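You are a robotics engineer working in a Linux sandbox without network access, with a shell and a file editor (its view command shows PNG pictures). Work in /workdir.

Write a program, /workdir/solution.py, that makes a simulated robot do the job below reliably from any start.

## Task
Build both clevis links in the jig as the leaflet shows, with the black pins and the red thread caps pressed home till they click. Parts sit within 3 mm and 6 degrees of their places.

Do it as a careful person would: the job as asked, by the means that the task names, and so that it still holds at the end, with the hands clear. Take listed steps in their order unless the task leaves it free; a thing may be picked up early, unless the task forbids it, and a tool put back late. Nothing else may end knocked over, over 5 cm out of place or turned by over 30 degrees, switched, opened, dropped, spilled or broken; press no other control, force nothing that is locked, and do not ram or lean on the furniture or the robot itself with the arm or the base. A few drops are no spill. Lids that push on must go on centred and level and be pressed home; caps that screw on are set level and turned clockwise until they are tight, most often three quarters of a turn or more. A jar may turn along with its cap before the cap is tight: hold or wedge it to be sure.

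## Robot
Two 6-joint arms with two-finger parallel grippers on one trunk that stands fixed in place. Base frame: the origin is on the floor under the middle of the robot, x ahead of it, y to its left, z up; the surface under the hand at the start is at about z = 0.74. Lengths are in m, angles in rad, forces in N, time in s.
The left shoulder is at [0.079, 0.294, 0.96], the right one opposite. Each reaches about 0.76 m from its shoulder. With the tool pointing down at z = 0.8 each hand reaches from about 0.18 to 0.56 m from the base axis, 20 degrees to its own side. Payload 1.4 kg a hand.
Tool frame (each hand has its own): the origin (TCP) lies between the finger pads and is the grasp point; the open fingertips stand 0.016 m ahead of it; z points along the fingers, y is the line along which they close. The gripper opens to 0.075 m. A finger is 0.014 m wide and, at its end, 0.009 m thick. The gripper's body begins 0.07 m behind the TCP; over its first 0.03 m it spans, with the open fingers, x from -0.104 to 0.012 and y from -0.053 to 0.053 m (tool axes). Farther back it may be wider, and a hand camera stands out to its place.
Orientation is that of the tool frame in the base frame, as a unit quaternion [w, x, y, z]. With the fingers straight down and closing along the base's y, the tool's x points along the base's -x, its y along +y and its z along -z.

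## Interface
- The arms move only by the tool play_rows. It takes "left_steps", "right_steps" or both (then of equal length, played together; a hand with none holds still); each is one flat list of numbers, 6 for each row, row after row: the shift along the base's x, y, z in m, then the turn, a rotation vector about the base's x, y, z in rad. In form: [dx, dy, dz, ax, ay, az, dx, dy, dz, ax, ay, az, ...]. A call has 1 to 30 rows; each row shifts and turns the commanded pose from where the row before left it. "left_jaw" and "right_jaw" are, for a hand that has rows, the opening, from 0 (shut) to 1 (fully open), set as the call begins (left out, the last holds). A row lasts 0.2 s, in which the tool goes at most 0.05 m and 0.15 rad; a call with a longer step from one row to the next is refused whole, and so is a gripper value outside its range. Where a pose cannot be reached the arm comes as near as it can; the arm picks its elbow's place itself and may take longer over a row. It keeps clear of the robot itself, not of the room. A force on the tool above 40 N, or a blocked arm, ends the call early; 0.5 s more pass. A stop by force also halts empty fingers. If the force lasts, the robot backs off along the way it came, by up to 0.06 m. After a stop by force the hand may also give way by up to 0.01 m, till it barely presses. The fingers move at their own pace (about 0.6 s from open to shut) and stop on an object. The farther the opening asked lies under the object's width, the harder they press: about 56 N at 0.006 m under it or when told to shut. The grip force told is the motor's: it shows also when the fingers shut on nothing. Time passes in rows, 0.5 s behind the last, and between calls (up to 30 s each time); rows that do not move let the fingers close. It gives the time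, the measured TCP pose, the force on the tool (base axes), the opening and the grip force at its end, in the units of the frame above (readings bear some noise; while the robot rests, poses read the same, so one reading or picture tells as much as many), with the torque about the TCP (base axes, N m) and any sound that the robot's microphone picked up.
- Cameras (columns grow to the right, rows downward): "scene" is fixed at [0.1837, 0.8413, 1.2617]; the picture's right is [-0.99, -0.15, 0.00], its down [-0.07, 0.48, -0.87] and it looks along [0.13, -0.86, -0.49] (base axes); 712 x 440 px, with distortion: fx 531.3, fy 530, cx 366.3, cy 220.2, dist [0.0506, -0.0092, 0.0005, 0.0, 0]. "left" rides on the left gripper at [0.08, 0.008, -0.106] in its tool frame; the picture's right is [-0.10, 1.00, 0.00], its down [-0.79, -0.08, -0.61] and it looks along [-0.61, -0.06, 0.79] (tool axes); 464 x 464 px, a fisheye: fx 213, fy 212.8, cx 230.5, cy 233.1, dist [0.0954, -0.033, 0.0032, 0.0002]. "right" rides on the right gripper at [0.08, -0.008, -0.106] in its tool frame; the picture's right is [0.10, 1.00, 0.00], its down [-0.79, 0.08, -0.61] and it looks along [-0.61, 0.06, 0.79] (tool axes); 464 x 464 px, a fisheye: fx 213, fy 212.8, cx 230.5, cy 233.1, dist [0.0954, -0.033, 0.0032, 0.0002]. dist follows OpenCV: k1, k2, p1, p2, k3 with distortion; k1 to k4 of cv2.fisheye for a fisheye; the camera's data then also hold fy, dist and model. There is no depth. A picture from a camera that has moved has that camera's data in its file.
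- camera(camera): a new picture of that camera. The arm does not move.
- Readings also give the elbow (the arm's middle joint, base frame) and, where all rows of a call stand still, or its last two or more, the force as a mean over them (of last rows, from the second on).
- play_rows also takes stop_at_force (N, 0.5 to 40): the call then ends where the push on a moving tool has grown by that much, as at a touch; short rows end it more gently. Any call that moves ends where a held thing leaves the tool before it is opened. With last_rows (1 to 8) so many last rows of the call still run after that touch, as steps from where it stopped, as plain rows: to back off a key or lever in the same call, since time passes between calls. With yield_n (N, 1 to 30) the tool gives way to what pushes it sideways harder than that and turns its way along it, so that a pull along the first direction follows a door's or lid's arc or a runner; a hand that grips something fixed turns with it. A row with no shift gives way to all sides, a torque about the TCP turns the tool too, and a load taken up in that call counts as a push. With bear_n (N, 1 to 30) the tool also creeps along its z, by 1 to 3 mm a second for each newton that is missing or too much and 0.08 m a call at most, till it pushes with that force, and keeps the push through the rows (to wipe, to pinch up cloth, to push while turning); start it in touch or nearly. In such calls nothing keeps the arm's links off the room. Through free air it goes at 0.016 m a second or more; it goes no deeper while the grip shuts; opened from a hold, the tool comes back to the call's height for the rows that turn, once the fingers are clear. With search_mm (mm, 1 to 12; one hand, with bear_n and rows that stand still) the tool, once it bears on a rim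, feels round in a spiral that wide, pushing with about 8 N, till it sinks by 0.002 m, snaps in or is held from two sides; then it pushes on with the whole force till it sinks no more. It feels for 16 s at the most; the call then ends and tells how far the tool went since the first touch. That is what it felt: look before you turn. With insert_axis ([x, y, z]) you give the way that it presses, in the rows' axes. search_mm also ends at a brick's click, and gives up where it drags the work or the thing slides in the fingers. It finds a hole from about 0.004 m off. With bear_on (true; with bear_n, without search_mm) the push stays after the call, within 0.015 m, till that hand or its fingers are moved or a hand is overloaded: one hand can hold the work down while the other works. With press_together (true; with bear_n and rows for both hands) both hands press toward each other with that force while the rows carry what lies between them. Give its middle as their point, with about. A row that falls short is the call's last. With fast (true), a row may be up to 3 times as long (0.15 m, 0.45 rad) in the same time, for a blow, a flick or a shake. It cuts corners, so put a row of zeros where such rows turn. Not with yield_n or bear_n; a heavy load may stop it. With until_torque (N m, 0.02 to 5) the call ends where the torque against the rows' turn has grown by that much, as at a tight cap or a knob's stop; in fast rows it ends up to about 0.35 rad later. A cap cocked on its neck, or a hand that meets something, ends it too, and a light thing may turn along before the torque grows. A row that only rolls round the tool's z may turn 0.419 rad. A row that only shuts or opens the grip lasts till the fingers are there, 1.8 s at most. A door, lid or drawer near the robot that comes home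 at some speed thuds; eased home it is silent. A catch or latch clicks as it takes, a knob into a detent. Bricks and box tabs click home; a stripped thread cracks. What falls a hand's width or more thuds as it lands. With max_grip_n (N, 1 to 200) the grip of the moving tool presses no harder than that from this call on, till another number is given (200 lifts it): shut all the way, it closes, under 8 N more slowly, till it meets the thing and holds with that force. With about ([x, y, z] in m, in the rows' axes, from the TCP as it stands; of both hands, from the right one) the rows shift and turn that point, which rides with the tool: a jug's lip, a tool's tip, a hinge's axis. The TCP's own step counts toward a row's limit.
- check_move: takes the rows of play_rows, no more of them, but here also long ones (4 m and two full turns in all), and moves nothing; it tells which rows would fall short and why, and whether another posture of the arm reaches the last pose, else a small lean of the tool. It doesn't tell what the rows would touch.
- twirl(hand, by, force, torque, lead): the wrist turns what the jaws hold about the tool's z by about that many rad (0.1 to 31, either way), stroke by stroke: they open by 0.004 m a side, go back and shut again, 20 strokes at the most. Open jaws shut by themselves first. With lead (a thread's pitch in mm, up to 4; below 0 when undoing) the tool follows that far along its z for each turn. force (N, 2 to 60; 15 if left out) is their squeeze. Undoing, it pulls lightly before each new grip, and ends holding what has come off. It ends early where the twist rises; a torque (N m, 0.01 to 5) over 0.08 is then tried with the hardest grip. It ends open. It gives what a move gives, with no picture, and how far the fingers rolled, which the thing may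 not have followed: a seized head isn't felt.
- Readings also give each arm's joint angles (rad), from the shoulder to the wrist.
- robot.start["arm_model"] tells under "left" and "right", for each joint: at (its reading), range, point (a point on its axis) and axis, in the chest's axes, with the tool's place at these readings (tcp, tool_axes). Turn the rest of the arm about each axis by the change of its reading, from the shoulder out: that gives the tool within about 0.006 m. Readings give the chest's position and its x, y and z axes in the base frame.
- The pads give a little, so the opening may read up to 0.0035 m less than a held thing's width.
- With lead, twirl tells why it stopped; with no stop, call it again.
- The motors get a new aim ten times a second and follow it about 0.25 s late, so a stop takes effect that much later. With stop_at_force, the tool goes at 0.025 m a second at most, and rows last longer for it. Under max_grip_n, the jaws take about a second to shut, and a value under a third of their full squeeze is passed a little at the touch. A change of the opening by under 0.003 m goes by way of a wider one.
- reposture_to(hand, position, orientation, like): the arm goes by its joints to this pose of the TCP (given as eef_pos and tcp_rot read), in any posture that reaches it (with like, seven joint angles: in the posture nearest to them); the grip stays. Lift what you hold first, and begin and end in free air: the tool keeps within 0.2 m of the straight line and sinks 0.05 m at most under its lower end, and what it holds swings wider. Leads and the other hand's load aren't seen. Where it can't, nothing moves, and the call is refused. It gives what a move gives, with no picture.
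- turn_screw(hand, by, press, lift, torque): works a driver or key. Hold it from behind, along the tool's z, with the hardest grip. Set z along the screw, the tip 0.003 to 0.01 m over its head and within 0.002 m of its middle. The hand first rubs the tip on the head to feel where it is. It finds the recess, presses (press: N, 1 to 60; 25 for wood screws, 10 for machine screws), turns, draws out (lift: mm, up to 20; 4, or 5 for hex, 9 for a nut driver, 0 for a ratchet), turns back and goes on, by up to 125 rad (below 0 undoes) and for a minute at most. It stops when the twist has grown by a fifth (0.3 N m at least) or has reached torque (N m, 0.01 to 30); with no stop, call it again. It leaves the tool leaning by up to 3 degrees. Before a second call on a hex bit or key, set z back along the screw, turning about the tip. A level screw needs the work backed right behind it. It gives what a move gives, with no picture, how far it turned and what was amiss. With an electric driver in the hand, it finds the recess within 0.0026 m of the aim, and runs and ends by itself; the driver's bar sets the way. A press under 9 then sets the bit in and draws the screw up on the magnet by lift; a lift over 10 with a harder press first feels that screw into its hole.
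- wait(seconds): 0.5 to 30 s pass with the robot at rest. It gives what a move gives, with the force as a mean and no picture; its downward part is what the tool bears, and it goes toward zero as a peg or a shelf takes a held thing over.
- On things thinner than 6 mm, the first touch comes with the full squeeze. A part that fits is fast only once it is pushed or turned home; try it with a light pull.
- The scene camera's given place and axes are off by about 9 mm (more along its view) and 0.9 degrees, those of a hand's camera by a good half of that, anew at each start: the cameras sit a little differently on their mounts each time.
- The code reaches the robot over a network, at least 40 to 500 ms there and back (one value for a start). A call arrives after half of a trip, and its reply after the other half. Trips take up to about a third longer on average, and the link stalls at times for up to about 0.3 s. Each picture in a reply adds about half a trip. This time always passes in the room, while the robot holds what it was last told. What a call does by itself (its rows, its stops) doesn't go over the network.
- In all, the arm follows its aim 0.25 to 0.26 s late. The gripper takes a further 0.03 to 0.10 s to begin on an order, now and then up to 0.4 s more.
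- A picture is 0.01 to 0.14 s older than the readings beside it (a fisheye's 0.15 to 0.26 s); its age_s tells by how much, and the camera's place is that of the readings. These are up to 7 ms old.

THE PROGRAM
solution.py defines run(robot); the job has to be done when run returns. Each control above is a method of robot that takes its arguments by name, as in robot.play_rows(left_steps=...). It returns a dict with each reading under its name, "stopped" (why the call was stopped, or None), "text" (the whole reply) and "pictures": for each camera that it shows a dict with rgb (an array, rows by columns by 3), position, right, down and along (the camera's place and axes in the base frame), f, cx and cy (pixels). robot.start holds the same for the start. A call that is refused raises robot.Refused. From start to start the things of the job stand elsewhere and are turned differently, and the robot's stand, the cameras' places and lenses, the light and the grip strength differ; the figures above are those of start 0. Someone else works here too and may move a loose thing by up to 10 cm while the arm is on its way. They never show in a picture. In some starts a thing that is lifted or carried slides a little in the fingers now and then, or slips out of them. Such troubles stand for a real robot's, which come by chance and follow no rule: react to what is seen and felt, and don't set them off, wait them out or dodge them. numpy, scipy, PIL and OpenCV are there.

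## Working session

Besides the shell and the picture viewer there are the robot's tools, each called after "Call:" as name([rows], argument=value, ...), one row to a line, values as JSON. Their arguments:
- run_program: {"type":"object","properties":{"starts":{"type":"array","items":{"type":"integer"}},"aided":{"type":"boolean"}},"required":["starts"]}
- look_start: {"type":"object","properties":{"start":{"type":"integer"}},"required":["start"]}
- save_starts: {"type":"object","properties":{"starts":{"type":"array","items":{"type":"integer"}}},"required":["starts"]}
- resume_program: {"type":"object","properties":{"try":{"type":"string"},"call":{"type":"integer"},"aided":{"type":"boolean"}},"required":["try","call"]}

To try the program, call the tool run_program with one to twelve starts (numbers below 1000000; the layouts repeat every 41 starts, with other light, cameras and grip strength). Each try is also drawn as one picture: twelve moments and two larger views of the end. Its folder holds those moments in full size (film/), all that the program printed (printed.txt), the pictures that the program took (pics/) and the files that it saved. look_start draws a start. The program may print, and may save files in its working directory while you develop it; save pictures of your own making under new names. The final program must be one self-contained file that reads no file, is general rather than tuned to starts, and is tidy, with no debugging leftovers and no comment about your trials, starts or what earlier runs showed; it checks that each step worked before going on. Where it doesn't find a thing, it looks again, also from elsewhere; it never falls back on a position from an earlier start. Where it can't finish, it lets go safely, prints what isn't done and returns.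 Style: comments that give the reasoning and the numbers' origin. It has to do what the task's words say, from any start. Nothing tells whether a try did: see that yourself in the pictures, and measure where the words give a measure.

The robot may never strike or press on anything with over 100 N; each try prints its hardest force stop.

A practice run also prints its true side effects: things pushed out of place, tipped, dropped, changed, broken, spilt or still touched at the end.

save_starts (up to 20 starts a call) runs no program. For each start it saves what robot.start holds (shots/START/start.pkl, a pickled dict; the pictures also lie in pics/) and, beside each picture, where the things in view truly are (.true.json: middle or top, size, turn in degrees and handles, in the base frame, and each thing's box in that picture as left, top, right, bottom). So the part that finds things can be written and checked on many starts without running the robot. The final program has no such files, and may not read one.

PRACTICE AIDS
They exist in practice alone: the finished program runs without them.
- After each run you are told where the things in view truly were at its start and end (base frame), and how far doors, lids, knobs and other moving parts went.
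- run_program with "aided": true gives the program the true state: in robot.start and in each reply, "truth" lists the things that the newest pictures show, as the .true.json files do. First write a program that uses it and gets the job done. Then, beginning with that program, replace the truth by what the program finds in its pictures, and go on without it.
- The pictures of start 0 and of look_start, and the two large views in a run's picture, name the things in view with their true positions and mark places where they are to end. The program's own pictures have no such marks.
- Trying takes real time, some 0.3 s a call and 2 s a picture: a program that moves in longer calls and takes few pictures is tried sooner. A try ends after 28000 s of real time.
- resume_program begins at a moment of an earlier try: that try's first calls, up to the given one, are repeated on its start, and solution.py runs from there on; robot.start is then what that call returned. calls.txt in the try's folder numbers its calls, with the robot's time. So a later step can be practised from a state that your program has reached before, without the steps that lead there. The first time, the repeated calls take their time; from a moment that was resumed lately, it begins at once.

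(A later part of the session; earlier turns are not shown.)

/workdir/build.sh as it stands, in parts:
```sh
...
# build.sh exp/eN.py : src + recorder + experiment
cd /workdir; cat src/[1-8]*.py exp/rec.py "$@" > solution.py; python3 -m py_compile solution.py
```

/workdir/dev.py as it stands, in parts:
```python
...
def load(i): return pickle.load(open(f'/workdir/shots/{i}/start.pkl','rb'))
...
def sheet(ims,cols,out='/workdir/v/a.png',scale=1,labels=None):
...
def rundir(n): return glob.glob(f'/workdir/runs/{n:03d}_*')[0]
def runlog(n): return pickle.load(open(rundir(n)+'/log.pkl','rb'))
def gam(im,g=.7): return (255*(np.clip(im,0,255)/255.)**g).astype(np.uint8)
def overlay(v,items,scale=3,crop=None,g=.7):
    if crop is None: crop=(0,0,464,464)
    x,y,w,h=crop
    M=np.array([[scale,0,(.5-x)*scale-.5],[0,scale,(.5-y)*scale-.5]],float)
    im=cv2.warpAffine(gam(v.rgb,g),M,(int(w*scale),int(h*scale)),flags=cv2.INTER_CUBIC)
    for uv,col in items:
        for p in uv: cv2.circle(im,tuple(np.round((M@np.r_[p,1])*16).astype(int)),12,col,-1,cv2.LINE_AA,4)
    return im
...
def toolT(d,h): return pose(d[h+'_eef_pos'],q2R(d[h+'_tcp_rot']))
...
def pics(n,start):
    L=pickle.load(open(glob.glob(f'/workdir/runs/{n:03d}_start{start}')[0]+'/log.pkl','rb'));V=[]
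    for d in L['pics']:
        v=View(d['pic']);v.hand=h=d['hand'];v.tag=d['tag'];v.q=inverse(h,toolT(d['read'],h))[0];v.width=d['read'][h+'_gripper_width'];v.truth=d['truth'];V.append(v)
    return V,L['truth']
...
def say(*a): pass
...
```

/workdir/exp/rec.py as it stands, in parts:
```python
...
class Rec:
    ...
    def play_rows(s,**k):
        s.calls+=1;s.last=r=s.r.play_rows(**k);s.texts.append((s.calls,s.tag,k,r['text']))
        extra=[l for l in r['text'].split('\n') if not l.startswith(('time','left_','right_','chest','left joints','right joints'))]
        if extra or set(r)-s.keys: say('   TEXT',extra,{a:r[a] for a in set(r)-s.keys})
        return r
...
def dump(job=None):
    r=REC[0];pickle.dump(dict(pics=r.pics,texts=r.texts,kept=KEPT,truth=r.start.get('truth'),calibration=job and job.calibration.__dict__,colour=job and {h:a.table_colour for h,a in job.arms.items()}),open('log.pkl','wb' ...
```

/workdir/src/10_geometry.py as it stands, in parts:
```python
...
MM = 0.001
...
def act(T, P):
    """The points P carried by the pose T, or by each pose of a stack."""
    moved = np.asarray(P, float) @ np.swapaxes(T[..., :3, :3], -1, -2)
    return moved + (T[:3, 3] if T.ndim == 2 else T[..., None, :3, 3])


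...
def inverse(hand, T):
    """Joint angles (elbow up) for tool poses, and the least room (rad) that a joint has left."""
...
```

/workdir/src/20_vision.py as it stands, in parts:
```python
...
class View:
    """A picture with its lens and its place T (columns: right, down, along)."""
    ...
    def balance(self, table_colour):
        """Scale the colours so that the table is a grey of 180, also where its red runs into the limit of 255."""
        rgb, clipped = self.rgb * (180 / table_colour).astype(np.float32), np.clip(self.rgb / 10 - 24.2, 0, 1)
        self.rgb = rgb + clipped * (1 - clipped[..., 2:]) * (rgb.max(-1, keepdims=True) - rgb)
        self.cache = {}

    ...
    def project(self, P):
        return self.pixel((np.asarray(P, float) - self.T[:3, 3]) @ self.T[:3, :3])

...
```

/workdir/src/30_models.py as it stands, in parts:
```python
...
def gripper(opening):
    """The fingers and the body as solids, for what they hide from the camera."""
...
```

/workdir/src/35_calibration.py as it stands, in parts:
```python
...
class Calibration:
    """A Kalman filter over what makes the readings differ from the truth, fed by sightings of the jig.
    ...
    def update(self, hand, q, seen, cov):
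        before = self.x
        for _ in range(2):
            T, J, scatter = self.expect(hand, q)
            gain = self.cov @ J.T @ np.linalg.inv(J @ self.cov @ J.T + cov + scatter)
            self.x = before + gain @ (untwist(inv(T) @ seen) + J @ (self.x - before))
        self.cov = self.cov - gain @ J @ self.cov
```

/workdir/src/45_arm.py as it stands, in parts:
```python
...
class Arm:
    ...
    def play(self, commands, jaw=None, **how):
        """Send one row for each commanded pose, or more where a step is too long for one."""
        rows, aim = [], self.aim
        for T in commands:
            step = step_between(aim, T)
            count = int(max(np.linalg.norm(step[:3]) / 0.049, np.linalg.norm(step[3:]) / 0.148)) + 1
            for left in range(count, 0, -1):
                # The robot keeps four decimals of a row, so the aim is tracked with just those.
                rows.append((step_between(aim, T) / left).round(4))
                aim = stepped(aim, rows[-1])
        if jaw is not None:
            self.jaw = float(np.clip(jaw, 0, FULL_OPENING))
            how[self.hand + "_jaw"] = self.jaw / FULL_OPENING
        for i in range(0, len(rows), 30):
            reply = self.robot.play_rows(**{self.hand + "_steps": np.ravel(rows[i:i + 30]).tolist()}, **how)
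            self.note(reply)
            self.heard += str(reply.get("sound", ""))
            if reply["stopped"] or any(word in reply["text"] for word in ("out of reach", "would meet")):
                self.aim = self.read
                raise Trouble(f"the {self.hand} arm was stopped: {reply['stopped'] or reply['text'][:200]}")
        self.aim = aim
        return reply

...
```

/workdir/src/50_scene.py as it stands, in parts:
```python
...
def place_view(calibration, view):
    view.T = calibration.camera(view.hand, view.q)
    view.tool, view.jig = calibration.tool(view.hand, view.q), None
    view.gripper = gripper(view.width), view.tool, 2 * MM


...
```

```bash
cd /workdir && python3 - <<'E'
p='exp/rec.py';s=open(p).read()
s=s.replace("if extra or set(r)-s.keys: say('   TEXT',extra,{a:r[a] for a in set(r)-s.keys})","if extra: say('   TEXT',extra)")
open(p,'w').write(s)
p='src/45_arm.py';s=open(p).read()
s=s.replace('reply.get("sound", "")','reply.get("heard", "")')
open(p,'w').write(s)
E
for s in 7 3; do grep -v "TEXT \[\]" runs/013_start$s/log.txt | grep -v "  held\|  jig\|  base\|settle" | cut -c1-130; done
cat >> dev.py <<'E'
from PIL import Image
class Run:
    def __init__(s,n,st):
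        s.dir=f'/workdir/runs/{n:03d}_start{st}';s.L=pickle.load(open(s.dir+'/log.pkl','rb'));s.pics={p['call']:p for p in s.L['pics']};s.kept=s.L['kept']
        s.files=sorted(f for f in glob.glob(s.dir+'/pics/*.png') if not os.path.basename(f).startswith('000_'))
    def view(s,call,balance=True):
        d=s.pics[call];h=d['hand'];f=[f for f in s.files if int(os.path.basename(f).split('_')[0])==call+s.shift()][0]
        v=View(dict(d['pic'],rgb=np.array(Image.open(f).convert('RGB'))));v.hand=h;v.q=inverse(h,toolT(d['read'],h))[0];v.width=d['read'][h+'_gripper_width'];v.truth=d['truth'];v.call=call
        if balance and s.L['colour'][h] is not None: v.balance(s.L['colour'][h])
        k=[k for k in s.kept if k['call']==call]
        if k: v.T,v.tool=k[-1]['cam'],k[-1]['tool'];v.gripper=gripper(v.width),v.tool,2*MM
        else: C=Calibration();C.__dict__.update(s.L['calibration']);place_view(C,v)
        return v
    def shift(s): return int(os.path.basename(s.files[0]).split('_')[0])-min(s.pics)
    def pic(s,call,size=400,w=120,marks=True,c=None):
        v=s.view(call);col=dict(held=(255,0,255),jig=(0,255,255),base=(255,255,0),seated=(0,255,0),hover=(255,0,255))
        K=[k for k in s.kept if k['call']==call];main=[k for k in K if k['tag'] in('held','seated','hover') and len(k['uv'])]
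        if c is None: c=v.project(main[-1]['T'][:3,3]) if main else v.project(act(v.tool,(0,0,.02)))
        im=overlay(v,[(k['uv'],col.get(k['tag'],(255,128,0))) for k in K if marks],size/w,(c[0]-w/2,c[1]-w/2,w,w))
        cv2.putText(im,str(call),(3,14),0,.45,(0,0,0),3);cv2.putText(im,str(call),(3,14),0,.45,(255,255,0),1);return im
E
export OMP_NUM_THREADS=1; python3 - <<'E'
exec(open('dev.py').read())
R=Run(13,8);sheet([R.pic(c,320,110) for c in (53,57,61,63,68,71,86,88,92,96,109,120,123,134,152)],5)
E
```

```text
  30   43 found ['blue', 'green', 'bush', 'bush', 'bush', 'bush', 'fork', 'fork', 'fork', 'fork', 'pin', 'pin', 'pin', 'pin', 'cap
  30   43 MOVE ('blue', 'blue', 0) right cost 0.4 [ 0.51 -0.06 0.74] 92/1/10 direct
  33   77 hover [ 1.03 4.55 0.59 0.84 -0.11 0.4 ] True
  36   82 width 16.50 17.40 [-0.25 0. 0.84 0. 0.06 -0. ]
  38   83 held [ 1.27 0.2 -1.91 -0.57 1.04 0.04] m0.82 s0.82 l434 [ 1.32 0.23 -2.06 -1.06 1.09 0.11] m0.82 s0.81
  38   83 carry [0.07] [0]
  40   86 held [-0.01 -0.07 -0.09 -0.17 -0.04 0.16] m0.82 s0.78 l434 [ 0.01 -0.09 -0.2 -0.5 -0.04 0.25] m0.83 s0.78
  40   86 jig m0.97 l1144 [ 0.03 1.17 1.75 0.32 0.24 -0.11] [0.05 0.08 0.09]
  42   88 held [ 0.07 0.03 -0.11 -0.29 -0.01 -0.1 ] m0.84 s0.77 l434 [ 0.09 0.1 -0.18 -0.91 -0.01 -0.02] m0.84 s0.77
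  42   88 jig m0.98 l1157 [ 0.62 0.6 0.69 0.32 0.22 -0.2 ] [0.05 0.08 0.09]
  42   88 line_up [ 2.33 -0.43 0.31] [0.28 0.04 0.1 ]
  44   90 held [-0.03 -0.01 0.05 0.26 -0.03 -0.01] m0.82 s0.77 l434 [-0.09 -0.02 0.13 0.74 -0.12 -0.11] m0.82 s0.78
  44   90 jig m0.97 l1113 [ 0.08 1.08 0.68 0.17 0.3 -0.02] [0.05 0.08 0.09]
  44   90 line_up [-2.02 1.33 -2.2 ] [-0.34 0.01 -0.01]
  46   91 held [ 0.03 0.03 -0.03 -0.2 0.04 0. ] m0.84 s0.77 l434 [ 0.02 0.09 -0.04 -0.65 0.03 0.06] m0.83 s0.77
  46   91 jig m0.98 l1143 [ 0.31 1.19 1.12 0.29 0.34 -0.21] [0.05 0.08 0.09]
  46   91 line_up [-0.02 0.29 0.95] [-0.16 0.51 0.01]
  47   94 go_in 2.30 [-0.64 0.5 1.32] 
  48   96 press 3 [-0.83 0.8 0.92] [ 0.07 -0.09 0.27] 
  50   97 held [ 0.01 -0.02 0.24 -0.11 0.16 0.11] m0.81 s0.78 l433 [-0.04 0.01 0.4 -0.43 0.14 0.17] m0.81 s0.79
  50   97 jig m0.96 l1096 [-0.1 0.87 0.69 0.22 0.26 -0.09] [0.05 0.08 0.08]
  53  100 jig m0.86 l1536 [ 0.17 0.97 0.78 0.17 0.2 -0.08] [0.04 0.07 0.1 ]
  53  100 SEATED m0.89 [-0.3 -0.18 0.39 0.1 -0.09 -0.1 ]
  53  100 MOVE ('bush', 'blue', -1) right cost 0.0 [ 0.38 -0.24 0.75] 0/0/0 direct
  55  105 hover [ 0.49 -0.67 0.03 -0.02 -0.21 -0. ] True
  57  108 width 18.80 19.60 [-0.42 -0. 0.6 0. 0.35 0. ]
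  59  110 held [-0.41 -0.11 -0.39 -0.14 -2.19 -0.01] m0.63 s0.50 l112 [-1.26 -0.01 0.58 -0.27 -7.85 -0.25] m0.72 s0.50
  59  110 carry [0.] [2]
  61  114 held [-0.45 -0.06 0.14 0.17 0.09 0.01] m0.67 s0.60 l112 [-3.05 0.06 3.31 0.4 -4.64 0.02] m0.75 s0.58
  61  114 jig m0.93 l1187 [ 0.3 1.11 -0.64 -0.08 -0.26 -0.03] [0.03 0.07 0.08]
  61  114 base m0.69 l616 [ 0.22 -0.46 0.04 -0.18 -0.08 0.42]
  63  116 held [-0.15 -0. 0.14 0.17 -0.08 0.04] m0.71 s0.61 l112 [ 4.47 -0.22 -4.7 0.92 13.26 0.14] m0.58 s0.64
  63  116 jig m0.94 l1174 [-0.22 0.97 -0.41 0.02 -0.14 0.09] [0.03 0.07 0.08]
  63  116 base m0.70 l618 [ 0.28 -0.54 0.01 -0.36 -0.16 0.48]
  63  116 line_up [ 1.09 -0.37 -0.57] [-0.17 0.42 -0.01]
  65  117 held [ 0.16 0.08 -0.07 -0.27 0.2 -0.02] m0.73 s0.64 l112 [ 3.45 -0.49 -3.84 2.55 4.21 0.31] m0.78 s0.68
  65  117 jig m0.96 l1174 [-0.22 1.14 -0.26 -0.06 -0.1 -0.06] [0.03 0.06 0.07]
  65  117 base m0.71 l610 [ 0.33 -0.58 -0.11 -0.53 -0.22 0.58]
  65  117 line_up [ 0.24 -0.11 -1.94] [ 0.29 0. -0.13]
  66  120 go_in 1.60 [-0.2 1.23 4.62] 
  67  121 press 3 [0.65 1.35 3.34] [-0.13 -0.39 0.01] 
  68  123 press 6 [0.46 1.07 3.17] [-0.19 -0.48 0.01] 
  70  124 held [-0.61 -0.01 0.28 -0.06 -0.4 -0.03] m0.59 s0.58 l112 [-4.38 0.16 5.14 -0.36 -8.23 0. ] m0.75 s0.57
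  70  124 jig m0.95 l1149 [ 0.29 0.29 -0.32 -0.16 -0.01 0.01] [0.03 0.06 0.07]
  70  124 base m0.67 l599 [ 1.09 -1.07 -0.04 -0.75 -0.5 1.48]
  73  127 jig m0.90 l1354 [ 0.09 0.33 -0.41 -0.08 -0.09 -0.02] [0.03 0.07 0.08]
  73  127 base m0.70 l655 [ 0.53 -0.7 -0.38 -0.89 -0.44 0.59]
  73  127 SEATED m0.88 [-0.14 0.77 0.27 -0.37 0.32 -0.02]
  73  127 MOVE ('fork', 'blue', -1) left cost 0.8 [0.32 0.25 0.75] 77/1/19 direct
  76  135 hover [ 0.67 -2.09 -1.21 0.5 -0.75 0.02] True
  78  139 width 23.10 24.60 [-0.22 0. 0.35 0. -0.39 0. ]
  80  140 held [-0.95 -0.58 1.09 0.26 -0.33 -0.38] m0.81 s0.68 l405 [-1.19 -0.64 1.55 0.33 -0.45 -0.42] m0.80 s0.68
  80  140 carry [0.23] [0]
  82  147 held [ 0.16 0.17 0.1 0.09 -0.35 0.26] m0.85 s0.57 l382 [ 0.37 0.21 -0.23 0.1 -0.38 0.19] m0.83 s0.57
  82  147 jig m0.96 l882 [ 1.37 -1.44 3.48 -0.1 0.35 0.15] [0.05 0.08 0.09]
  84  149 held [ 0.17 0.04 0. -0.12 -0.07 0.57] m0.85 s0.61 l408 [ 0.24 0.07 -0.12 -0.26 0.05 0.79] m0.84 s0.60
  84  149 jig m0.98 l815 [ 1.45 -2.55 0.49 0.03 0.35 -0.11] [0.07 0.07 0.09]
  84  149 line_up [-1.66 -2.56 -0.11] [ 0.22 -0.16 -0.44]
  86  151 held [ 0.17 0.02 -0.25 -0.03 0.08 0.06] m0.85 s0.60 l383 [ 0.64 0.09 -1.11 -0.02 0.08 -0.11] m0.86 s0.61
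  86  151 jig m0.98 l815 [ 2.1 -2.31 0.48 0.12 0.35 0.1 ] [0.07 0.07 0.1 ]
  86  151 line_up [-0.85 -1.36 -0.04] [ 0.24 0.2 -0.19]
  88  153 held [ 0.08 0.03 -0.15 -0.01 -0.01 0.02] m0.84 s0.60 l383 [ 0.4 0.08 -0.75 -0.01 -0.11 -0.16] m0.88 s0.61
  88  153 jig m0.97 l817 [ 2.08 -2.51 0.52 -0.04 0.34 0.1 ] [0.07 0.07 0.1 ]
  88  153 line_up [ 0.71 1.05 -1.98] [ 0.12 -0.14 0.09]
  90  154 held [ 0.07 -0. -0.11 -0.01 -0.05 -0.05] m0.83 s0.61 l410 [ 0.28 0.04 -0.52 -0.03 -0.13 -0.18] m0.86 s0.61
  90  154 jig m0.99 l804 [ 1.96 -2.54 0.62 0.02 0.33 -0.07] [0.07 0.07 0.09]
  90  154 line_up [-1.07 -0.2 -3.37] [0.18 0. 0.13]
  92  156 held [ 0.04 0.01 -0.09 0.02 0. -0.01] m0.85 s0.61 l410 [ 0.25 0.05 -0.51 0.01 -0.1 -0.16] m0.85 s0.61
  92  156 jig m0.98 l808 [ 0.93 -2.9 0.46 0.04 0.38 -0.06] [0.07 0.07 0.09]
  92  156 line_up [-1.11 -0.21 -0.35] [ 0.15 -0.02 0.13]
  93  158 slide 24 [25.72 0.78 -0.17] [ 0.08 -0.15 0.14]
  94  158 held [-0.21 -0.02 0.2 -0.01 -0.17 -0.05] m0.77 s0.53 l409 [-0.85 -0.11 1.34 -0.08 -0.42 0.12] m0.76 s0.54
  94  158 jig m0.99 l790 [ 1.94 -1.63 0.51 0.02 0.36 0.09] [0.06 0.08 0.09]
  94  158 seen [27.39 -0.46 -0.39]
  95  161 slide 10 [11.59 -0.28 -0.5 ] [-0.2 0.12 -0.02]
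  96  161 held [-0.32 -0.08 0.43 -0.17 -0.31 -0.08] m0.75 s0.53 l409 [-2.02 -0.29 1.56 0.11 -4.38 -0.89] m0.82 s0.55
  96  161 jig m0.99 l762 [ 1.49 -1.05 0.26 -0.13 0.3 0.09] [0.06 0.09 0.08]
  96  161 seen [12.63 0.11 -0.8 ]
  97  164 slide -3 [-0.44 0.4 -0.38] [-0.51 -0.03 0.02]
  98  164 held [ 0.15 -0.03 -0.12 0.16 -0.12 -0.22] m0.67 s0.49 l410 [ 1.09 -0.06 -1.74 0.72 0.28 -0.73] m0.69 s0.48
  98  164 jig m1.00 l758 [ 1.75 -0.86 0.62 -0.06 0.21 0.14] [0.05 0.11 0.07]
  98  164 seen [-0.4 0.09 -0.66]
 102  169 jig m0.96 l858 [ 1.11 -0.94 0.8 -0.06 0.25 0.16] [0.06 0.11 0.1 ]
 102  169 SEATED m0.81 [-1.52 -0.27 -0.37 -2.1 -0.74 0.52]
 102  169 MOVE ('pin', 'blue', -1) right cost 0.3 [ 0.31 -0.19 0.76] -20/0/1 direct
 105  177 hover [ 0.21 0.26 -0.16 0.16 0.5 0. ] True
 107  180 width 16.50 18.00 [ 0.28 -0. 0.68 0. -0.15 0. ]
 109  182 held [-0.74 -0.29 0.21 1.19 -0.03 0.06] m1.00 s0.78 l108 [-1.21 -0.26 0.97 1.33 0.16 0.36] m1.00 s0.78
 109  182 carry [0.02] [4]
 111  185 held [-0.2 -0.04 0.2 0.06 -0.16 0.01] m0.89 s0.62 l107 [-0.51 -0.07 0.64 0.18 -0.21 0.07] m0.92 s0.63
 111  185 jig m0.90 l1290 [-0.5 0.57 -0.62 -0.01 0.07 -0.01] [0.03 0.08 0.1 ]
 111  185 base m0.67 l240 [-0.95 0.44 -0. -0.11 0.01 -0.3 ]
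 113  187 held [-0.14 0.04 0.07 -0.04 -0.16 -0. ] m0.90 s0.63 l107 [-0.31 0.05 0.3 -0.04 -0.22 0.02] m0.90 s0.63
 113  187 jig m0.91 l1286 [-0.36 0.59 -0.46 -0.05 -0.06 0.01] [0.03 0.07 0.1 ]
 113  187 base m0.71 l247 [-2.01 0.22 0. -0.22 -0.02 -0.77]
 113  187 line_up [1.48 0.85 0.43] [-0.11 -0.37 0.27]
 115  189 held [-0.11 0.07 0.05 -0.15 -0.18 0.02] m0.92 s0.62 l107 [-0.24 0.1 0.21 -0.23 -0.28 0.16] m0.92 s0.62
 115  189 jig m0.92 l1290 [-0.33 0.71 -0.38 0.08 -0.01 0.01] [0.03 0.07 0.1 ]
 115  189 base m0.63 l241 [-1.81 0.09 0.02 -0.3 -0.02 -0.94]
 115  189 line_up [ 0.68 -0.12 -0.24] [-0.21 -0.12 0.43]
 116  191 go_in 22.70 [ 0.61 0.24 21.87] 
 117  193 go_in 15 [ 0.5 -0.1 14.63] 
 118  195 go_in 5 [1.09 0.01 4.82] 
 119  196 TEXT ['heard: snap'] {'heard': 'snap', "right joints allow a turn about the tool's z of": [0.175, -3.84]}
 119  196 press 5 [ 2.39 -0.01 0.17] [-0.57 -0.27 0. ] 
 120  198 press 10 [ 3.09 -0.33 -0.46] [-0.83 -0.08 -0.16] 
 121  200 press 15 [ 3.69 -0.11 -0.86] [-0.84 -0.09 0. ] 
 122  202 press 20 [ 3.88 -0.53 -1.3 ] [-1.1 0.11 -0.06] 
 123  203 press 25 [ 5.36 -2.72 -3.21] [-1.28 0.23 -0.06] 
 124  205 press 30 [ 7.08 -4.13 -7.21] [-1.62 0.88 -0.05] 
 126  206 held [ 0. 0. -0.05 -0.02 0.19 0.02] m0.77 s0.54 l107 [-1.57 -0.26 0.93 0.96 -2.72 -0.02] m0.82 s0.57
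 126  206 jig m0.95 l1154 [ 0.37 -0.32 -0.68 -0.19 -0.03 -0.04] [0.03 0.07 0.08]
 126  206 base m0.78 l127 [ 0.17 0.04 0.05 -0.29 -0.02 -0.37]
 129  210 jig m0.93 l1237 [ 0.49 -0.01 -0.24 0.02 -0.05 -0.08] [0.03 0.07 0.09]
 129  210 base m0.73 l284 [-1.18 -0.28 -0.01 -0.22 -0.06 0.61]
 129  210 SEATED m0.98 [-0.05 -0.21 -0.33 -0.01 -0.03 -0.03]
 129  210 MOVE ('cap', 'blue', -1) right cost 0.9 [ 0.49 -0.19 0.76] 0/0/0 direct
 131  215 hover [ 1.84 -2.06 -0.05 -0.01 0.08 -0.12] True
 133  218 width 15.30 16.30 [-0.46 -0. 0.35 0. 0.02 0. ]
 135  219 held [-0.49 -0.02 -0.13 0. -0.02 0.02] m0.86 s0.68 l20 [-0.52 -0.03 -0.08 -0. 0. 0.1 ] m0.86 s0.68
 135  219 carry [0.8] [0]
 137  224 held [ 0.03 0. 0.01 -0.01 -0.02 0.01] m1.00 s0.77 l20 [ 0.02 0. 0.02 -0.04 -0.75 0.08] m1.00 s0.77
 137  224 jig m0.98 l223 [-0.05 1.56 0.46 0.17 -0.12 0.18] [0.3 0.25 0.5 ]
 137  224 base m0.00 l0 [-1.18 -0.28 -0.01 -0.22 -0.06 0.61]
 139  226 held [ 0.1 0. -0.05 -0.01 -0.07 -0. ] m1.00 s0.75 l20 [ 0.27 0. -0.29 -0.05 -1.59 0.08] m1.00 s0.75
 139  226 jig m1.00 l287 [-0.4 1.87 0.6 0.18 -0.06 0.09] [0.25 0.21 0.44]
 139  226 base m0.00 l0 [-1.18 -0.28 -0.01 -0.22 -0.06 0.61]
 139  226 line_up [-0.68 0.32 -0.57] [-0.01 0.11 -0.1 ]
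 141  227 held [ 0.1 0.01 -0.04 -0. -0.06 -0.02] m1.00 s0.75 l20 [ 0.3 0.02 -0.33 -0.02 -1.05 -0.04] m1.00 s0.75
 141  227 jig m1.00 l281 [ 0.3 0.68 0.62 0.17 -0.06 0.1 ] [0.26 0.21 0.46]
 141  227 base m0.00 l0 [-1.18 -0.28 -0.01 -0.22 -0.06 0.61]
 141  227 line_up [0.04 0.6 1.05] [ 0.12 0.03 -0.09]
 142  230 go_in 14 [-1.59 -0.51 14. ] 
 143  231 go_in 15 [-0.7 -0.01 14.81] 
 144  233 go_in 5 [-1.58 0.08 5.49] 
 145  234 press 5 [-1.36 -0.57 2.2 ] [ 0.38 0.09 -0.41] 
 146  236 press 10 [-1.8 -0.49 0.47] [ 0.38 0.41 -0.24] 
 147  238 press 15 [-1.72 -0.48 -1.07] [ 0.78 0.17 -0.16] 
 148  240 press 20 [-1.97 0.11 -3.1 ] [1.01 0.1 0.09] 
 149  243 TEXT ['stops so far: 1', 'stopped in row 10 (right hand): the arm was blocked (hand on something outside); the commanded
 149  243 space(start, q + self.lead(q, force, point), rows + 1)[1:], learn=0) ~~~~~~~~~~~^^^^^^^^^^^^^^^^^^^^^^^^^^^^^^^^^^^^^^^^
  30   43 found ['blue', 'green', 'bush', 'bush', 'bush', 'bush', 'fork', 'fork', 'fork', 'fork', 'pin', 'pin', 'pin', 'pin', 'cap
  30   43 MOVE ('blue', 'blue', 0) left cost 0.4 [0.54 0.05 0.74] -58/0/11 direct
  32   74 hover [-3.83 -0.3 -0.03 0.34 0.2 0.18] True
  35   79 width 16.60 17.40 [-0.55 0. 0.55 -0. -0.16 0. ]
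  37   80 held [-1.52 -0.24 -0.81 0.83 -0.25 0.18] m0.90 s0.76 l242 [-1.58 -0.52 -1.1 1.9 -0.53 0.25] m0.91 s0.76
  37   80 carry [0.05] [0]
  39   84 held [ 0.57 -0.1 -0.53 0.22 0.51 0.16] m0.93 s0.73 l249 [ 1.17 -0.14 -1. 0.6 1.08 0.18] m0.93 s0.73
  39   84 jig m0.99 l1137 [-0.96 -1.81 0.33 -0.14 0.12 -0.2 ] [0.05 0.05 0.1 ]
  41   86 held [ 0.41 0.07 -0.24 -0.03 0.29 -0. ] m0.92 s0.74 l250 [ 0.84 0.17 -0.56 -0.16 0.68 -0.02] m0.91 s0.74
  41   86 jig m0.99 l1122 [-0.63 -0.54 0.44 -0.11 0.25 -0.05] [0.05 0.05 0.09]
  41   86 line_up [ 0.46 1.07 -1.93] [ 0.26 0.06 -0.11]
  43   87 held [ 0.25 -0.17 -0.12 0.12 0.24 0.14] m0.91 s0.74 l250 [ 0.57 -0.3 -0.35 0.49 0.55 0.21] m0.91 s0.74
  43   87 jig m0.99 l1154 [-0.39 -0.52 0.54 -0.03 0.17 0.01] [0.05 0.05 0.1 ]
  43   87 line_up [0.23 0.22 1.02] [ 0.51 0.17 -0.24]
  44   90 go_in 2.30 [ 1.17 -0.54 3.31] 
  45   92 press 3 [1.09 1.28 0.78] [-0.06 0.09 0.01] 
  47   93 held [ 0.03 0.1 0.22 -0.1 0.26 -0.08] m0.96 s0.74 l250 [ 0.06 0.16 0.33 -0.19 0.38 -0.12] m0.97 s0.75
  47   93 jig m0.99 l1081 [-0.19 -0.64 0.6 -0.09 0.1 0.07] [0.06 0.05 0.09]
  50   96 jig m0.89 l1353 [-0.84 -0.55 0.21 -0.07 0.19 -0.08] [0.05 0.05 0.1 ]
  50   96 SEATED m0.89 [ 0.88 0.44 0.99 0.16 -0.27 0.11]
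  50   96 MOVE ('bush', 'blue', -1) right cost 0.3 [ 0.34 -0.21 0.75] 60/0/0 direct
  53  104 hover [ 0.96 1.13 0.09 0.37 -0.13 -0. ] True
  55  108 width 18.70 19.60 [-0.13 0. 0.27 0. 0.04 -0. ]
  57  109 held [ 0.63 -0.02 -0.67 -0.41 -1.92 -0.02] m0.56 s0.50 l116 [ 1.14 -0.07 -1.53 -0.66 -6.97 -0.03] m0.61 s0.53
  57  109 carry [0.01] [0]
  59  114 held [-0.19 0.06 -0.06 0.25 -0.13 -0.01] m0.63 s0.60 l114 [-1.83 0.08 1.77 1.31 -3.28 0.03] m0.62 s0.60
  59  114 jig m0.98 l1400 [-0.17 2.02 0.95 0.12 -0.24 -0.01] [0.02 0.05 0.06]
  59  114 base m0.69 l550 [ 0.55 0.21 0.22 0.02 -0.23 0.17]
  61  115 held [ 0.58 -0.09 -0.36 0.13 0.31 -0. ] m0.82 s0.66 l116 [ 1.56 -0.24 -1.68 1.11 0.85 -0.12] m0.83 s0.66
  61  115 jig m0.97 l1400 [ 0.71 0.96 0.45 0.14 -0.09 0.03] [0.02 0.05 0.06]
  61  115 base m0.85 l523 [ 0.69 0.02 0.16 0.04 -0.31 0.2 ]
  61  115 line_up [-0.15 -1.71 -1.82] [-0.14 0.52 0.04]
  63  117 held [-0.43 0.06 -0.1 0.29 -0.11 -0.05] m0.68 s0.59 l116 [ 3.82 -0.51 -3.67 3.04 14.7 -0.23] m0.71 s0.59
  63  117 jig m0.97 l1389 [ 0.78 0.2 0.08 -0. -0.04 -0.13] [0.02 0.05 0.06]
  63  117 base m0.85 l547 [ 0.7 -0.07 0.13 0.06 -0.38 0.31]
  63  117 line_up [-0.08 -0.17 0.03] [-0.35 -0.19 0.03]
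  64  120 go_in 1.60 [-0.19 0.18 5.82] 
  65  120 held [-0.27 -0.06 0.37 -0.12 -0.99 -0.06] m0.74 s0.64 l116 [-3.86 0.13 4.6 0.17 -8.31 -0.16] m0.92 s0.65
  65  120 jig m0.97 l1373 [ 1.27 0.26 -0.11 0.06 -0.05 -0.08] [0.02 0.05 0.06]
  65  120 base m0.89 l531 [ 1.01 -0.52 0.21 0.07 -0.65 0.7 ]
  65  120 blocked [ 0.34 -1.04 5.9 ]
  68  122 held [-0.02 0.1 0.11 -0.03 0.11 -0.08] m0.64 s0.61 l116 [-0.85 0.34 1.14 -0.55 -0.38 -0.23] m0.69 s0.61
  68  122 jig m0.97 l1425 [ 1.36 -0.27 0.34 -0.03 -0.01 -0.17] [0.02 0.05 0.06]
  68  122 base m0.70 l535 [ 0.53 -0.09 0.13 0.13 -0.51 1.01]
  68  122 line_up [-2.93 0.75 2.58] [ 0.45 -0.15 -0.2 ]
  70  124 held [ 0.06 -0.15 0. 0.44 0.65 0.01] m0.65 s0.66 l116 [ 1.33 0.03 -1.12 -0.27 4.95 -0.01] m0.74 s0.68
  70  124 jig m0.98 l1404 [ 1.38 -0.06 0.06 0.01 -0.05 -0.17] [0.02 0.05 0.06]
  70  124 base m0.76 l525 [ 0.53 -0.53 0.04 0.15 -0.54 0.83]
  70  124 line_up [ 1.4 -1.74 -1.78] [-0.39 0.94 0.29]
  72  126 held [ 0.25 0.06 -0.14 0. 0.63 -0.06] m0.75 s0.66 l116 [ 2. 0.43 -2.05 -2.1 5.82 0.01] m0.84 s0.66
  72  126 jig m0.97 l1385 [ 1.16 0.53 0.41 0.02 -0.15 -0.12] [0.02 0.05 0.06]
  72  126 base m0.84 l527 [ 0.56 -0.66 -0.09 0.16 -0.57 0.97]
  72  126 line_up [ 1.1 -1.55 -2.6 ] [ 0.12 0.82 -0.33]
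  74  128 held [-0.37 0.05 0.03 0.18 -0.44 -0.02] m0.63 s0.60 l116 [ 5.44 -0.25 -5.09 -0.25 16.89 0.12] m0.65 s0.57
  74  128 jig m0.98 l1399 [-0.05 1.44 0.36 -0.03 -0.09 0.13] [0.02 0.05 0.06]
  74  128 base m0.81 l554 [ 0.45 -0.66 -0.12 0.19 -0.61 0.98]
  74  128 line_up [ 1.27 0.51 -1.52] [-0.53 -0.18 -0.11]
  75  130 go_in 1.60 [0.26 0.76 7.93] 
  76  130 held [ 0.43 -0.11 -0.08 0.03 0.21 -0.05] m0.73 s0.66 l116 [ 1.82 -0.49 -1.83 1.66 1.47 -0.24] m0.76 s0.66
  76  130 jig m0.97 l1391 [ 0.2 0.95 -0.36 -0.01 0.04 -0.05] [0.02 0.05 0.06]
  76  130 base m0.87 l526 [ 0.76 -0.69 -0.19 0.18 -0.67 1.99]
  76  130 blocked [-0.21 -0.86 8.99]
  79  133 held [-0.13 0.13 -0.03 0.13 0.1 -0.05] m0.78 s0.60 l116 [-1.93 0.41 2.01 -0.03 -2.68 -0.09] m0.72 s0.60
  79  133 jig m0.97 l1439 [ 0.6 0.58 0.05 -0.09 0.02 -0.03] [0.02 0.05 0.06]
  79  133 base m0.73 l550 [ 0.48 -0.36 -0.16 0.21 -0.68 2.02]
  79  133 line_up [-1.54 1.93 4.14] [ 0.14 -0.12 -0.07]
  81  134 held [-0.26 0. 0.06 0.06 -0.19 -0.1 ] m0.63 s0.59 l116 [ 3.29 -0.47 -2.71 1.63 13.74 -0.22] m0.77 s0.58
  81  134 jig m0.98 l1397 [ 1.5 -0.02 0.13 0.01 0.03 -0.16] [0.02 0.05 0.06]
  81  134 base m0.78 l544 [ 0.51 -0.55 -0.17 0.22 -0.73 2.06]
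  81  134 line_up [ 0.03 -0.3 -0.28] [-0.2 -0.04 -0.01]
  82  137 go_in 1.60 [ 0.65 -0.92 5.23] 
  83  139 press 3 [ 0.67 -0.63 4.74] [-0.14 0.17 0.13] 
  84  140 press 6 [-0.12 -1.59 4.23] [-0.25 0.19 0.36] 
  86  142 held [-0.25 0.01 0.56 0.01 -0.91 -0.13] m0.87 s0.68 l116 [-1.6 0.09 2.42 0.05 -4.19 -0.29] m0.87 s0.70
  86  142 jig m0.95 l1448 [-0.46 1.25 -0.53 -0.09 -0.03 0.19] [0.02 0.05 0.06]
  86  142 base m0.89 l521 [ 0.59 -0.87 -0.27 0.23 -0.74 1.55]
  89  145 jig m0.96 l1511 [ 0.06 0.92 0.27 0.03 -0.03 0.07] [0.02 0.06 0.07]
  89  145 base m0.57 l602 [ 0.31 -0.46 -0.31 0.27 -0.65 1.25]
  89  145 SEATED m0.96 [-0.03 0.6 0.43 -0.4 0.1 -0.02]
  89  145 MOVE ('fork', 'blue', -1) left cost 0.8 [0.32 0.3 0.75] 69/1/19 direct
  92  153 hover [ 1.91 1.92 -0.76 0.58 -0.19 0.41] True
  95  158 width 23.60 24.60 [ 0.74 0. 0.18 -0. 0.2 0. ]
  97  159 held [-1.45 -0.34 1. 0.39 -0.53 -0.2 ] m0.80 s0.69 l397 [-1.67 -0.37 1.4 0.5 -0.66 -0.26] m0.79 s0.69
  97  159 carry [0.24] [0]
  99  166 held [ 0.16 0.07 0.06 0.69 -0.59 0.06] m0.85 s0.59 l398 [ 0.46 0.08 -0.4 0.94 -0.63 -0.1 ] m0.87 s0.60
  99  166 jig m0.95 l851 [-1.52 -1.58 0.84 -0.14 0.23 -0.09] [0.07 0.07 0.09]
 101  168 held [ 0.13 0.03 -0.1 0.14 -0.18 -0.02] m0.84 s0.58 l398 [ 0.5 0.05 -0.71 0.21 -0.13 -0.13] m0.85 s0.59
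 101  168 jig m0.99 l828 [-0.92 -0.72 1.07 0.05 0.17 -0.07] [0.07 0.07 0.09]
 101  168 line_up [-0.54 -2.1 -0.09] [-0.07 0.52 0.11]
 103  170 held [ 0.13 0.01 -0.24 -0.04 -0.21 -0.02] m0.82 s0.61 l402 [ 0.63 0.05 -1.06 -0.09 -0.21 -0.11] m0.87 s0.62
 103  170 jig m0.98 l824 [-0.96 -0.97 0.7 -0.01 0.11 0.01] [0.07 0.07 0.09]
 103  170 line_up [-0.08 -0.2 -0.66] [-0.06 0.08 0.14]
 105  171 held [ 0.16 0.01 -0.24 0.1 0.08 -0.05] m0.81 s0.58 l398 [ 0.66 0.05 -1.06 0.16 0.12 -0.08] m0.83 s0.58
 105  171 jig m0.98 l809 [-0.74 -1.04 0.64 -0.09 0.13 -0.2 ] [0.07 0.07 0.09]
 105  171 line_up [ 0.47 0.57 -0.29] [-0.31 -0.11 0.15]
 106  174 slide 24 [25.98 0.92 -0.45] [-0.34 -0.29 0.18]
 107  174 held [-0.13 -0.03 0.14 0.07 0.04 -0.11] m0.70 s0.51 l397 [-0.19 0.6 0.31 -2.51 0.03 1.49] m0.68 s0.53
 107  174 jig m0.99 l811 [0.14 0.5 0.64 0.01 0.21 0.1 ] [0.06 0.08 0.08]
 107  174 seen [27.88 -0.45 -0.35]
 108  176 slide 10 [12.97 0.59 -0.06] [-0.67 0.09 -0.09]
 109  176 held [ 0.06 0.17 -0.03 -0.62 0.03 0.33] m0.74 s0.53 l397 [-2.85 -0.23 4.11 0.22 -1.81 -0.32] m0.72 s0.52
 109  176 jig m0.99 l799 [ 0.6 0.44 0.97 -0.08 0.13 0.07] [0.06 0.09 0.07]
 109  176 seen [12.85 0.35 -0.54]
 110  179 slide -3 [-1.03 -0.08 -0.66] [-0.52 -0.03 -0.42]
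 111  179 held [-0.17 -0.17 0.08 0. 0.05 -0.36] m0.64 s0.47 l395 [-0.78 -0.2 1.05 -0.04 -0.33 -0.39] m0.61 s0.47
 111  179 jig m1.00 l777 [ 0.29 0.78 0.96 -0.02 0.15 0.11] [0.05 0.11 0.07]
 111  179 seen [-0.5 0.02 -0.59]
 115  184 jig m0.96 l891 [ 0. -0.03 0.89 -0.04 0.2 -0.04] [0.05 0.11 0.08]
 115  184 SEATED m0.75 [-1.04 0.07 -0.57 0.1 -0.7 -0.21]
 115  184 MOVE ('pin', 'blue', -1) right cost 0.3 [ 0.48 -0.33 0.76] 20/0/-1 direct
 118  192 hover [ 3.18 1.25 -0.15 -0.53 0.08 0. ] True
 120  195 width 15.80 18.00 [-0.07 -0. 0.6 0. 0.18 0. ]
 122  196 held [ 0.3 -0.36 0.1 0.85 -0.26 0.03] m1.00 s0.78 l107 [ 0.37 -0.37 -0.03 0.87 -0.35 -0.82] m1.00 s0.78
 122  196 carry [0.02] [1]
 124  201 held [-0.06 0.07 -0.02 -0.29 -0.3 -0.02] m0.96 s0.65 l107 [ 0.05 0.1 -0.27 -0.46 -0.6 -0.37] m0.96 s0.65
 124  201 jig m0.97 l1255 [ 0.45 -0.57 -0.25 -0.1 0.1 -0.12] [0.03 0.07 0.1 ]
 124  201 base m0.75 l276 [-1.4 0.18 -0.03 -0.07 0.02 -0.41]
 126  203 held [-0.06 0.04 -0.02 -0.18 -0.37 -0.03] m0.99 s0.67 l107 [ 1.08 0.12 -0.21 -0.57 3.73 -0.28] m0.84 s0.62
 126  203 jig m0.97 l1258 [ 1.37 -1.17 -0.29 -0.12 0.11 -0.32] [0.03 0.07 0.09]
 126  203 base m0.76 l245 [-1.75 0.3 -0.03 -0.09 -0.03 -0.66]
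 126  203 line_up [-0.33 -1.45 1.12] [-0.22 -0.4 0.46]
 128  204 held [ 0.07 0.05 -0.05 -0.2 -0. -0.04] m0.94 s0.66 l107 [ 1.1 -0.33 0.43 1.11 6.04 -0.64] m0.83 s0.63
 128  204 jig m0.94 l1236 [ 0.61 -1.37 -0.24 -0.1 0.1 -0.26] [0.03 0.07 0.09]
 128  204 base m0.79 l282 [-1.94 0.23 -0.04 -0.15 -0.08 -0.6 ]
 128  204 line_up [0.44 0.71 0.53] [ 0.17 -0.38 0.12]
 130  206 held [ 0.02 0.03 -0.05 -0.2 -0.07 -0.04] m0.90 s0.64 l107 [ 1.03 -0.1 0.19 0.28 5.02 0.01] m0.83 s0.61
 130  206 jig m0.96 l1243 [ 0.26 -0.3 -0.26 -0.07 0.06 -0.02] [0.03 0.07 0.09]
 130  206 base m0.72 l279 [-1.58 0.25 -0.03 -0.22 -0.12 -0.59]
 130  206 line_up [0.09 0.17 0.1 ] [-0.08 -0.06 -0.08]
 131  209 go_in 22.70 [-0.13 -0.23 22.13] 
 132  210 go_in 15 [-0.04 0.24 14.25] 
 133  212 go_in 5 [0.5 0.25 4.67] 
 134  214 TEXT ['heard: snap'] {"right joints allow a turn about the tool's z of": [0.349, -3.84], 'heard': 'snap'}
 134  214 press 5 [ 1.76 -0.56 -0.08] [-0.52 0.05 -0.07] 
 135  216 press 10 [ 3.62 -0.51 -1.46] [-0.67 0.01 0.09] 
 136  218 press 15 [ 2.15 -1.7 -1.95] [-0.74 0.31 0.19] 
 137  219 press 20 [ 4.26 -0.85 -2.94] [-0.8 0.22 0.09] 
 138  221 press 25 [ 4.48 -3.72 -4.71] [-1.06 0.62 0.2 ] 
 139  223 press 30 [ 6.13 -5.23 -10.34] [-1.73 1. 0.28] 
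 141  224 held [-0.06 0.22 -0.25 -0.08 -0.08 0.03] m0.75 s0.54 l107 [-2.68 0.67 0.33 -1.54 -8.45 0.1 ] m0.63 s0.61
 141  224 jig m0.94 l1185 [-0.56 0.05 -0.9 -0.29 -0.06 0.04] [0.03 0.06 0.07]
 141  224 base m0.79 l255 [-0.98 0.64 -0.02 -0.24 -0.17 -0.82]
 144  228 jig m0.97 l1236 [-0.04 -0.26 -0.03 -0.15 0.04 -0.04] [0.03 0.06 0.08]
 144  228 base m0.71 l296 [-0.81 0.31 -0.04 -0.25 -0.21 -0.57]
 144  228 SEATED m0.97 [ 0.31 0.51 -0.58 -0.25 0.04 -0.01]
 144  228 MOVE ('cap', 'blue', -1) right cost 0.9 [ 0.49 -0.18 0.76] -1/0/0 direct
 146  233 hover [ 0.78 2.22 -0.03 0.03 0.01 -0.12] True
 150  239 width 15.50 16.30 [-0.09 -0. -0.43 -0. -0.05 0. ]
 152  240 held [ 0.2 0.05 0.01 -0. -0.02 -0.04] m0.69 s0.56 l26 [ 0.22 0.05 -0. -0.02 -0.26 -0.07] m0.76 s0.60
 152  240 carry [0.8] [0]
 154  245 held [ 0.06 -0.02 -0.05 -0.01 -0.09 -0.02] m1.00 s0.74 l26 [ 0.08 -0.07 -0.09 -0.06 -1.7 0.1 ] m1.00 s0.74
 154  245 jig m1.00 l261 [-1.01 1.2 1.62 0.27 0.12 0.07] [0.28 0.23 0.46]
 154  245 base m0.00 l0 [-0.81 0.32 -0.04 -0.25 -0.21 -0.57]
 156  247 held [ 0.16 0.06 -0.27 -0.01 -0.2 -0.05] m1.00 s0.75 l27 [ 0.79 0.02 -1.2 -0.01 -1.82 0.38] m1.00 s0.75
 156  247 jig m1.00 l326 [-1.04 1.56 1.71 0.23 0.25 -0.04] [0.23 0.19 0.39]
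 156  247 base m0.00 l0 [-0.81 0.32 -0.04 -0.25 -0.21 -0.57]
 156  247 line_up [-1.6 -0.29 0.33] [0.13 0.45 0.1 ]
 158  248 held [ 0.07 -0.05 -0.12 -0.01 -0.08 0.06] m1.00 s0.75 l27 [ 0.35 -0.14 -0.55 -0.04 -0.66 0.5 ] m1.00 s0.75
 158  248 jig m0.99 l327 [-1.06 1.7 1.53 0.23 0.16 0.09] [0.23 0.19 0.39]
 158  248 base m0.00 l0 [-0.81 0.32 -0.04 -0.25 -0.21 -0.57]
 158  248 line_up [-0.74 0.96 -0.18] [ 0.12 -0.09 0.21]
 160  250 held [ 0.06 -0.01 0.01 -0.01 -0.02 0.11] m1.00 s0.72 l27 [ 0.11 -0.03 -0.06 -0.06 -0.16 0.49] m1.00 s0.72
 160  250 jig m1.00 l320 [-1.15 1.58 1.38 0.23 0.21 0.08] [0.24 0.2 0.41]
 160  250 base m0.00 l0 [-0.81 0.32 -0.04 -0.25 -0.21 -0.57]
 160  250 line_up [0.37 0.22 0.37] [ 0.14 0.06 -0.38]
 161  253 go_in 14 [-0.26 -0.48 19.29] 
 162  253 held [ 0.08 -0.03 -0.06 -0.01 -0.13 -0.04] m1.00 s0.75 l27 [ 0.15 -0.06 -0.16 -0.04 -1.62 0.07] m1.00 s0.75
 162  253 jig m1.00 l341 [-1.28 2.7 1.65 0.38 0.21 0.09] [0.21 0.17 0.37]
 162  253 base m0.00 l0 [-0.81 0.32 -0.04 -0.25 -0.21 -0.57]
 162  253 blocked [-0.32 -0.45 19.36]
 165  255 held [ 0.01 -0.03 -0.13 -0.02 -0.12 0.07] m1.00 s0.74 l27 [ 0.27 -0.08 -0.54 -0.02 -1.74 0.64] m1.00 s0.74
 165  255 jig m1.00 l308 [ 0.12 0.25 1.41 0.2 0.25 -0.03] [0.24 0.19 0.42]
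 165  255 base m0.00 l0 [-0.81 0.32 -0.04 -0.25 -0.21 -0.57]
 165  255 line_up [ 1.38 -0.48 -0.07] [-0.17 -0.16 0.08]
 167  257 held [ 0.08 0.01 -0.15 -0.01 -0.13 0.07] m1.00 s0.74 l27 [ 0.42 -0.03 -0.66 -0.01 -1.55 0.51] m1.00 s0.74
 167  257 jig m1.00 l324 [ 0.67 0.11 1.87 0.28 0.43 -0.2 ] [0.23 0.19 0.39]
 167  257 base m0.00 l0 [-0.81 0.32 -0.04 -0.25 -0.21 -0.57]
 167  257 line_up [-0.95 0.36 0.34] [ 0.2 0.41 -0.16]
 169  259 held [ 0.06 -0.02 -0.03 -0.02 -0.04 0.11] m1.00 s0.74 l27 [ 0.2 -0.05 -0.22 -0.08 -0.37 0.48] m1.00 s0.74
 169  259 jig m0.99 l314 [-0.9 1.3 1.82 0.24 0.19 0.06] [0.23 0.19 0.41]
 169  259 base m0.00 l0 [-0.81 0.32 -0.04 -0.25 -0.21 -0.57]
 169  259 line_up [-0.1 0.6 -0.34] [ 0.07 -0.2 -0.02]
 170  261 go_in 14 [-0.94 -0.5 19.33] 
 171  261 held [ 0.02 -0.02 -0.04 -0.02 -0.08 -0.02] m1.00 s0.74 l27 [ 0.02 -0.04 -0.05 -0.07 -0.97 -0. ] m1.00 s0.74
 171  261 jig m1.00 l341 [-1.21 2.81 1.63 0.31 0.17 0.02] [0.21 0.17 0.37]
 171  261 base m0.00 l0 [-0.81 0.32 -0.04 -0.25 -0.21 -0.57]
 171  261 blocked [-0.98 -0.48 19.34]
 174  264 held [ 0.08 0.03 -0.12 -0.01 -0.15 0.11] m0.89 s0.72 l27 [ 0.49 -0.02 -0.75 0. -1.49 0.56] m0.89 s0.72
 174  264 jig m1.00 l311 [ 0.41 0.5 1.51 0.24 0.27 -0.09] [0.24 0.19 0.42]
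 174  264 base m0.00 l0 [-0.81 0.32 -0.04 -0.25 -0.21 -0.57]
 174  264 line_up [ 0.94 -0.36 -0.53] [ 0.06 -0.11 -0.19]
 176  265 held [ 0.05 -0.03 -0.16 -0.03 -0.14 0.12] m0.89 s0.72 l27 [ 0.55 -0.13 -0.96 -0.03 -2.07 0.68] m0.89 s0.72
 176  265 jig m1.00 l308 [ 0.06 0.3 1.46 0.24 0.3 -0.14] [0.24 0.19 0.43]
 176  265 base m0.00 l0 [-0.81 0.32 -0.04 -0.25 -0.21 -0.57]
 176  265 line_up [ 0.99 -1.01 -0.09] [ 0.13 0.15 -0.31]
 178  267 held [ 0.09 -0. -0.08 -0.02 -0.04 0.21] m1.00 s0.74 l27 [ 0.41 -0.04 -0.55 -0.07 -0.38 0.69] m1.00 s0.74
 178  267 jig m0.99 l313 [-0.13 0.36 1.41 0.16 0.16 -0.08] [0.24 0.19 0.42]
 178  267 base m0.00 l0 [-0.81 0.32 -0.04 -0.25 -0.21 -0.57]
 178  267 line_up [-1.09 0.78 0.13] [-0.16 -0.29 -0.03]
 180  269 held [ 0.06 -0.01 -0.05 -0.03 -0.1 0.12] m1.00 s0.73 l27 [ 0.15 -0.02 -0.15 -0. -1.19 0.44] m1.00 s0.73
 180  269 jig m1.00 l303 [-0.48 0.62 1.64 0.18 0.27 -0.06] [0.25 0.19 0.43]
 180  269 base m0.00 l0 [-0.81 0.32 -0.04 -0.25 -0.21 -0.57]
 180  269 line_up [ 0.05 -1.42 0.26] [ 0.11 0.36 -0.16]
 181  271 go_in 14 [-1.09 -0.03 19.64] 
 182  271 held [ 0.06 -0.02 -0.03 -0.02 -0.1 -0.06] m1.00 s0.75 l27 [ 0.12 -0.02 -0.1 -0.01 -1.09 -0.05] m1.00 s0.75
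 182  271 jig m1.00 l324 [-1.31 2.91 1.9 0.34 0.22 0.06] [0.23 0.18 0.4 ]
 182  271 base m0.00 l0 [-0.81 0.32 -0.04 -0.25 -0.21 -0.57]
 182  271 blocked [-1.12 -0.01 19.7 ]
 185  274 held [ 0.01 -0.07 -0.03 -0.04 -0.09 0.12] m0.89 s0.71 l27 [-0.01 -0.13 -0.01 -0.06 -1.41 0.64] m0.89 s0.71
 185  274 jig m1.00 l302 [ 0.7 0.29 1.79 0.29 0.22 -0.15] [0.25 0.19 0.44]
 185  274 base m0.00 l0 [-0.81 0.32 -0.04 -0.25 -0.21 -0.57]
 185  274 line_up [ 0.29 0.12 -0.03] [-0.03 -0.06 -0.37]
 186  276 go_in 14 [-1.16 -0.08 19.68] 
 187  276 held [ 0.01 0.02 0.03 -0.01 -0.06 -0.02] m1.00 s0.77 l27 [-0.04 0.04 0.13 0.02 -0.73 0.09] m1.00 s0.77
 187  276 jig m1.00 l328 [-1.31 2.82 1.59 0.29 0.16 0.11] [0.22 0.18 0.4 ]
 187  276 base m0.00 l0 [-0.81 0.32 -0.04 -0.25 -0.21 -0.57]
 187  276 blocked [-1.12 -0.09 19.69]
 190  279 held [ 0.03 0. -0.12 0. -0.17 0.27] m0.90 s0.71 l27 [ 0.78 0.04 -1.43 0.08 -3.49 -0.28] m1.00 s0.73
 190  279 jig m1.00 l302 [ 0.67 0.46 1.7 0.26 0.29 -0.14] [0.24 0.19 0.44]
 190  279 base m0.00 l0 [-0.81 0.32 -0.04 -0.25 -0.21 -0.57]
 190  279 line_up [ 0.31 0.84 -0.15] [ 0.36 0.27 -0.15]
 192  281 held [-0.03 -0. 0.03 -0. -0.17 0.04] m1.00 s0.73 l27 [-0.16 0.02 0.22 0.03 -1.54 0.16] m1.00 s0.73
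 192  281 jig m1.00 l298 [-0.78 1.55 1.64 0.21 0.19 0. ] [0.25 0.2 0.44]
 192  281 base m0.00 l0 [-0.81 0.32 -0.04 -0.25 -0.21 -0.57]
 192  281 line_up [-0.27 -0.02 -0.31] [ 0.29 -0.13 -0.18]
 193  283 go_in 14 [-1.31 -0.52 19.87] 
 194  283 held [ 0.01 -0.01 -0.02 0. -0.08 0.09] m1.00 s0.75 l27 [-0. -0.04 0.01 -0.02 -0.76 0.35] m1.00 s0.75
 194  283 jig m1.00 l317 [-1.06 2.76 1.7 0.32 0.21 0.01] [0.23 0.18 0.42]
 194  283 base m0.00 l0 [-0.81 0.32 -0.04 -0.25 -0.21 -0.57]
 194  283 blocked [-1.34 -0.51 19.88]
 195  285 Traceback (most recent call last): File "solution.py", line 1761, in run while seat not in job.world.seated: job.step(kiTraceback (most recent call last):
  File "<stdin>", line 2, in <module>
  File "<string>", line 80, in pic
  File "<string>", line 71, in view
IndexError: list index out of range
```

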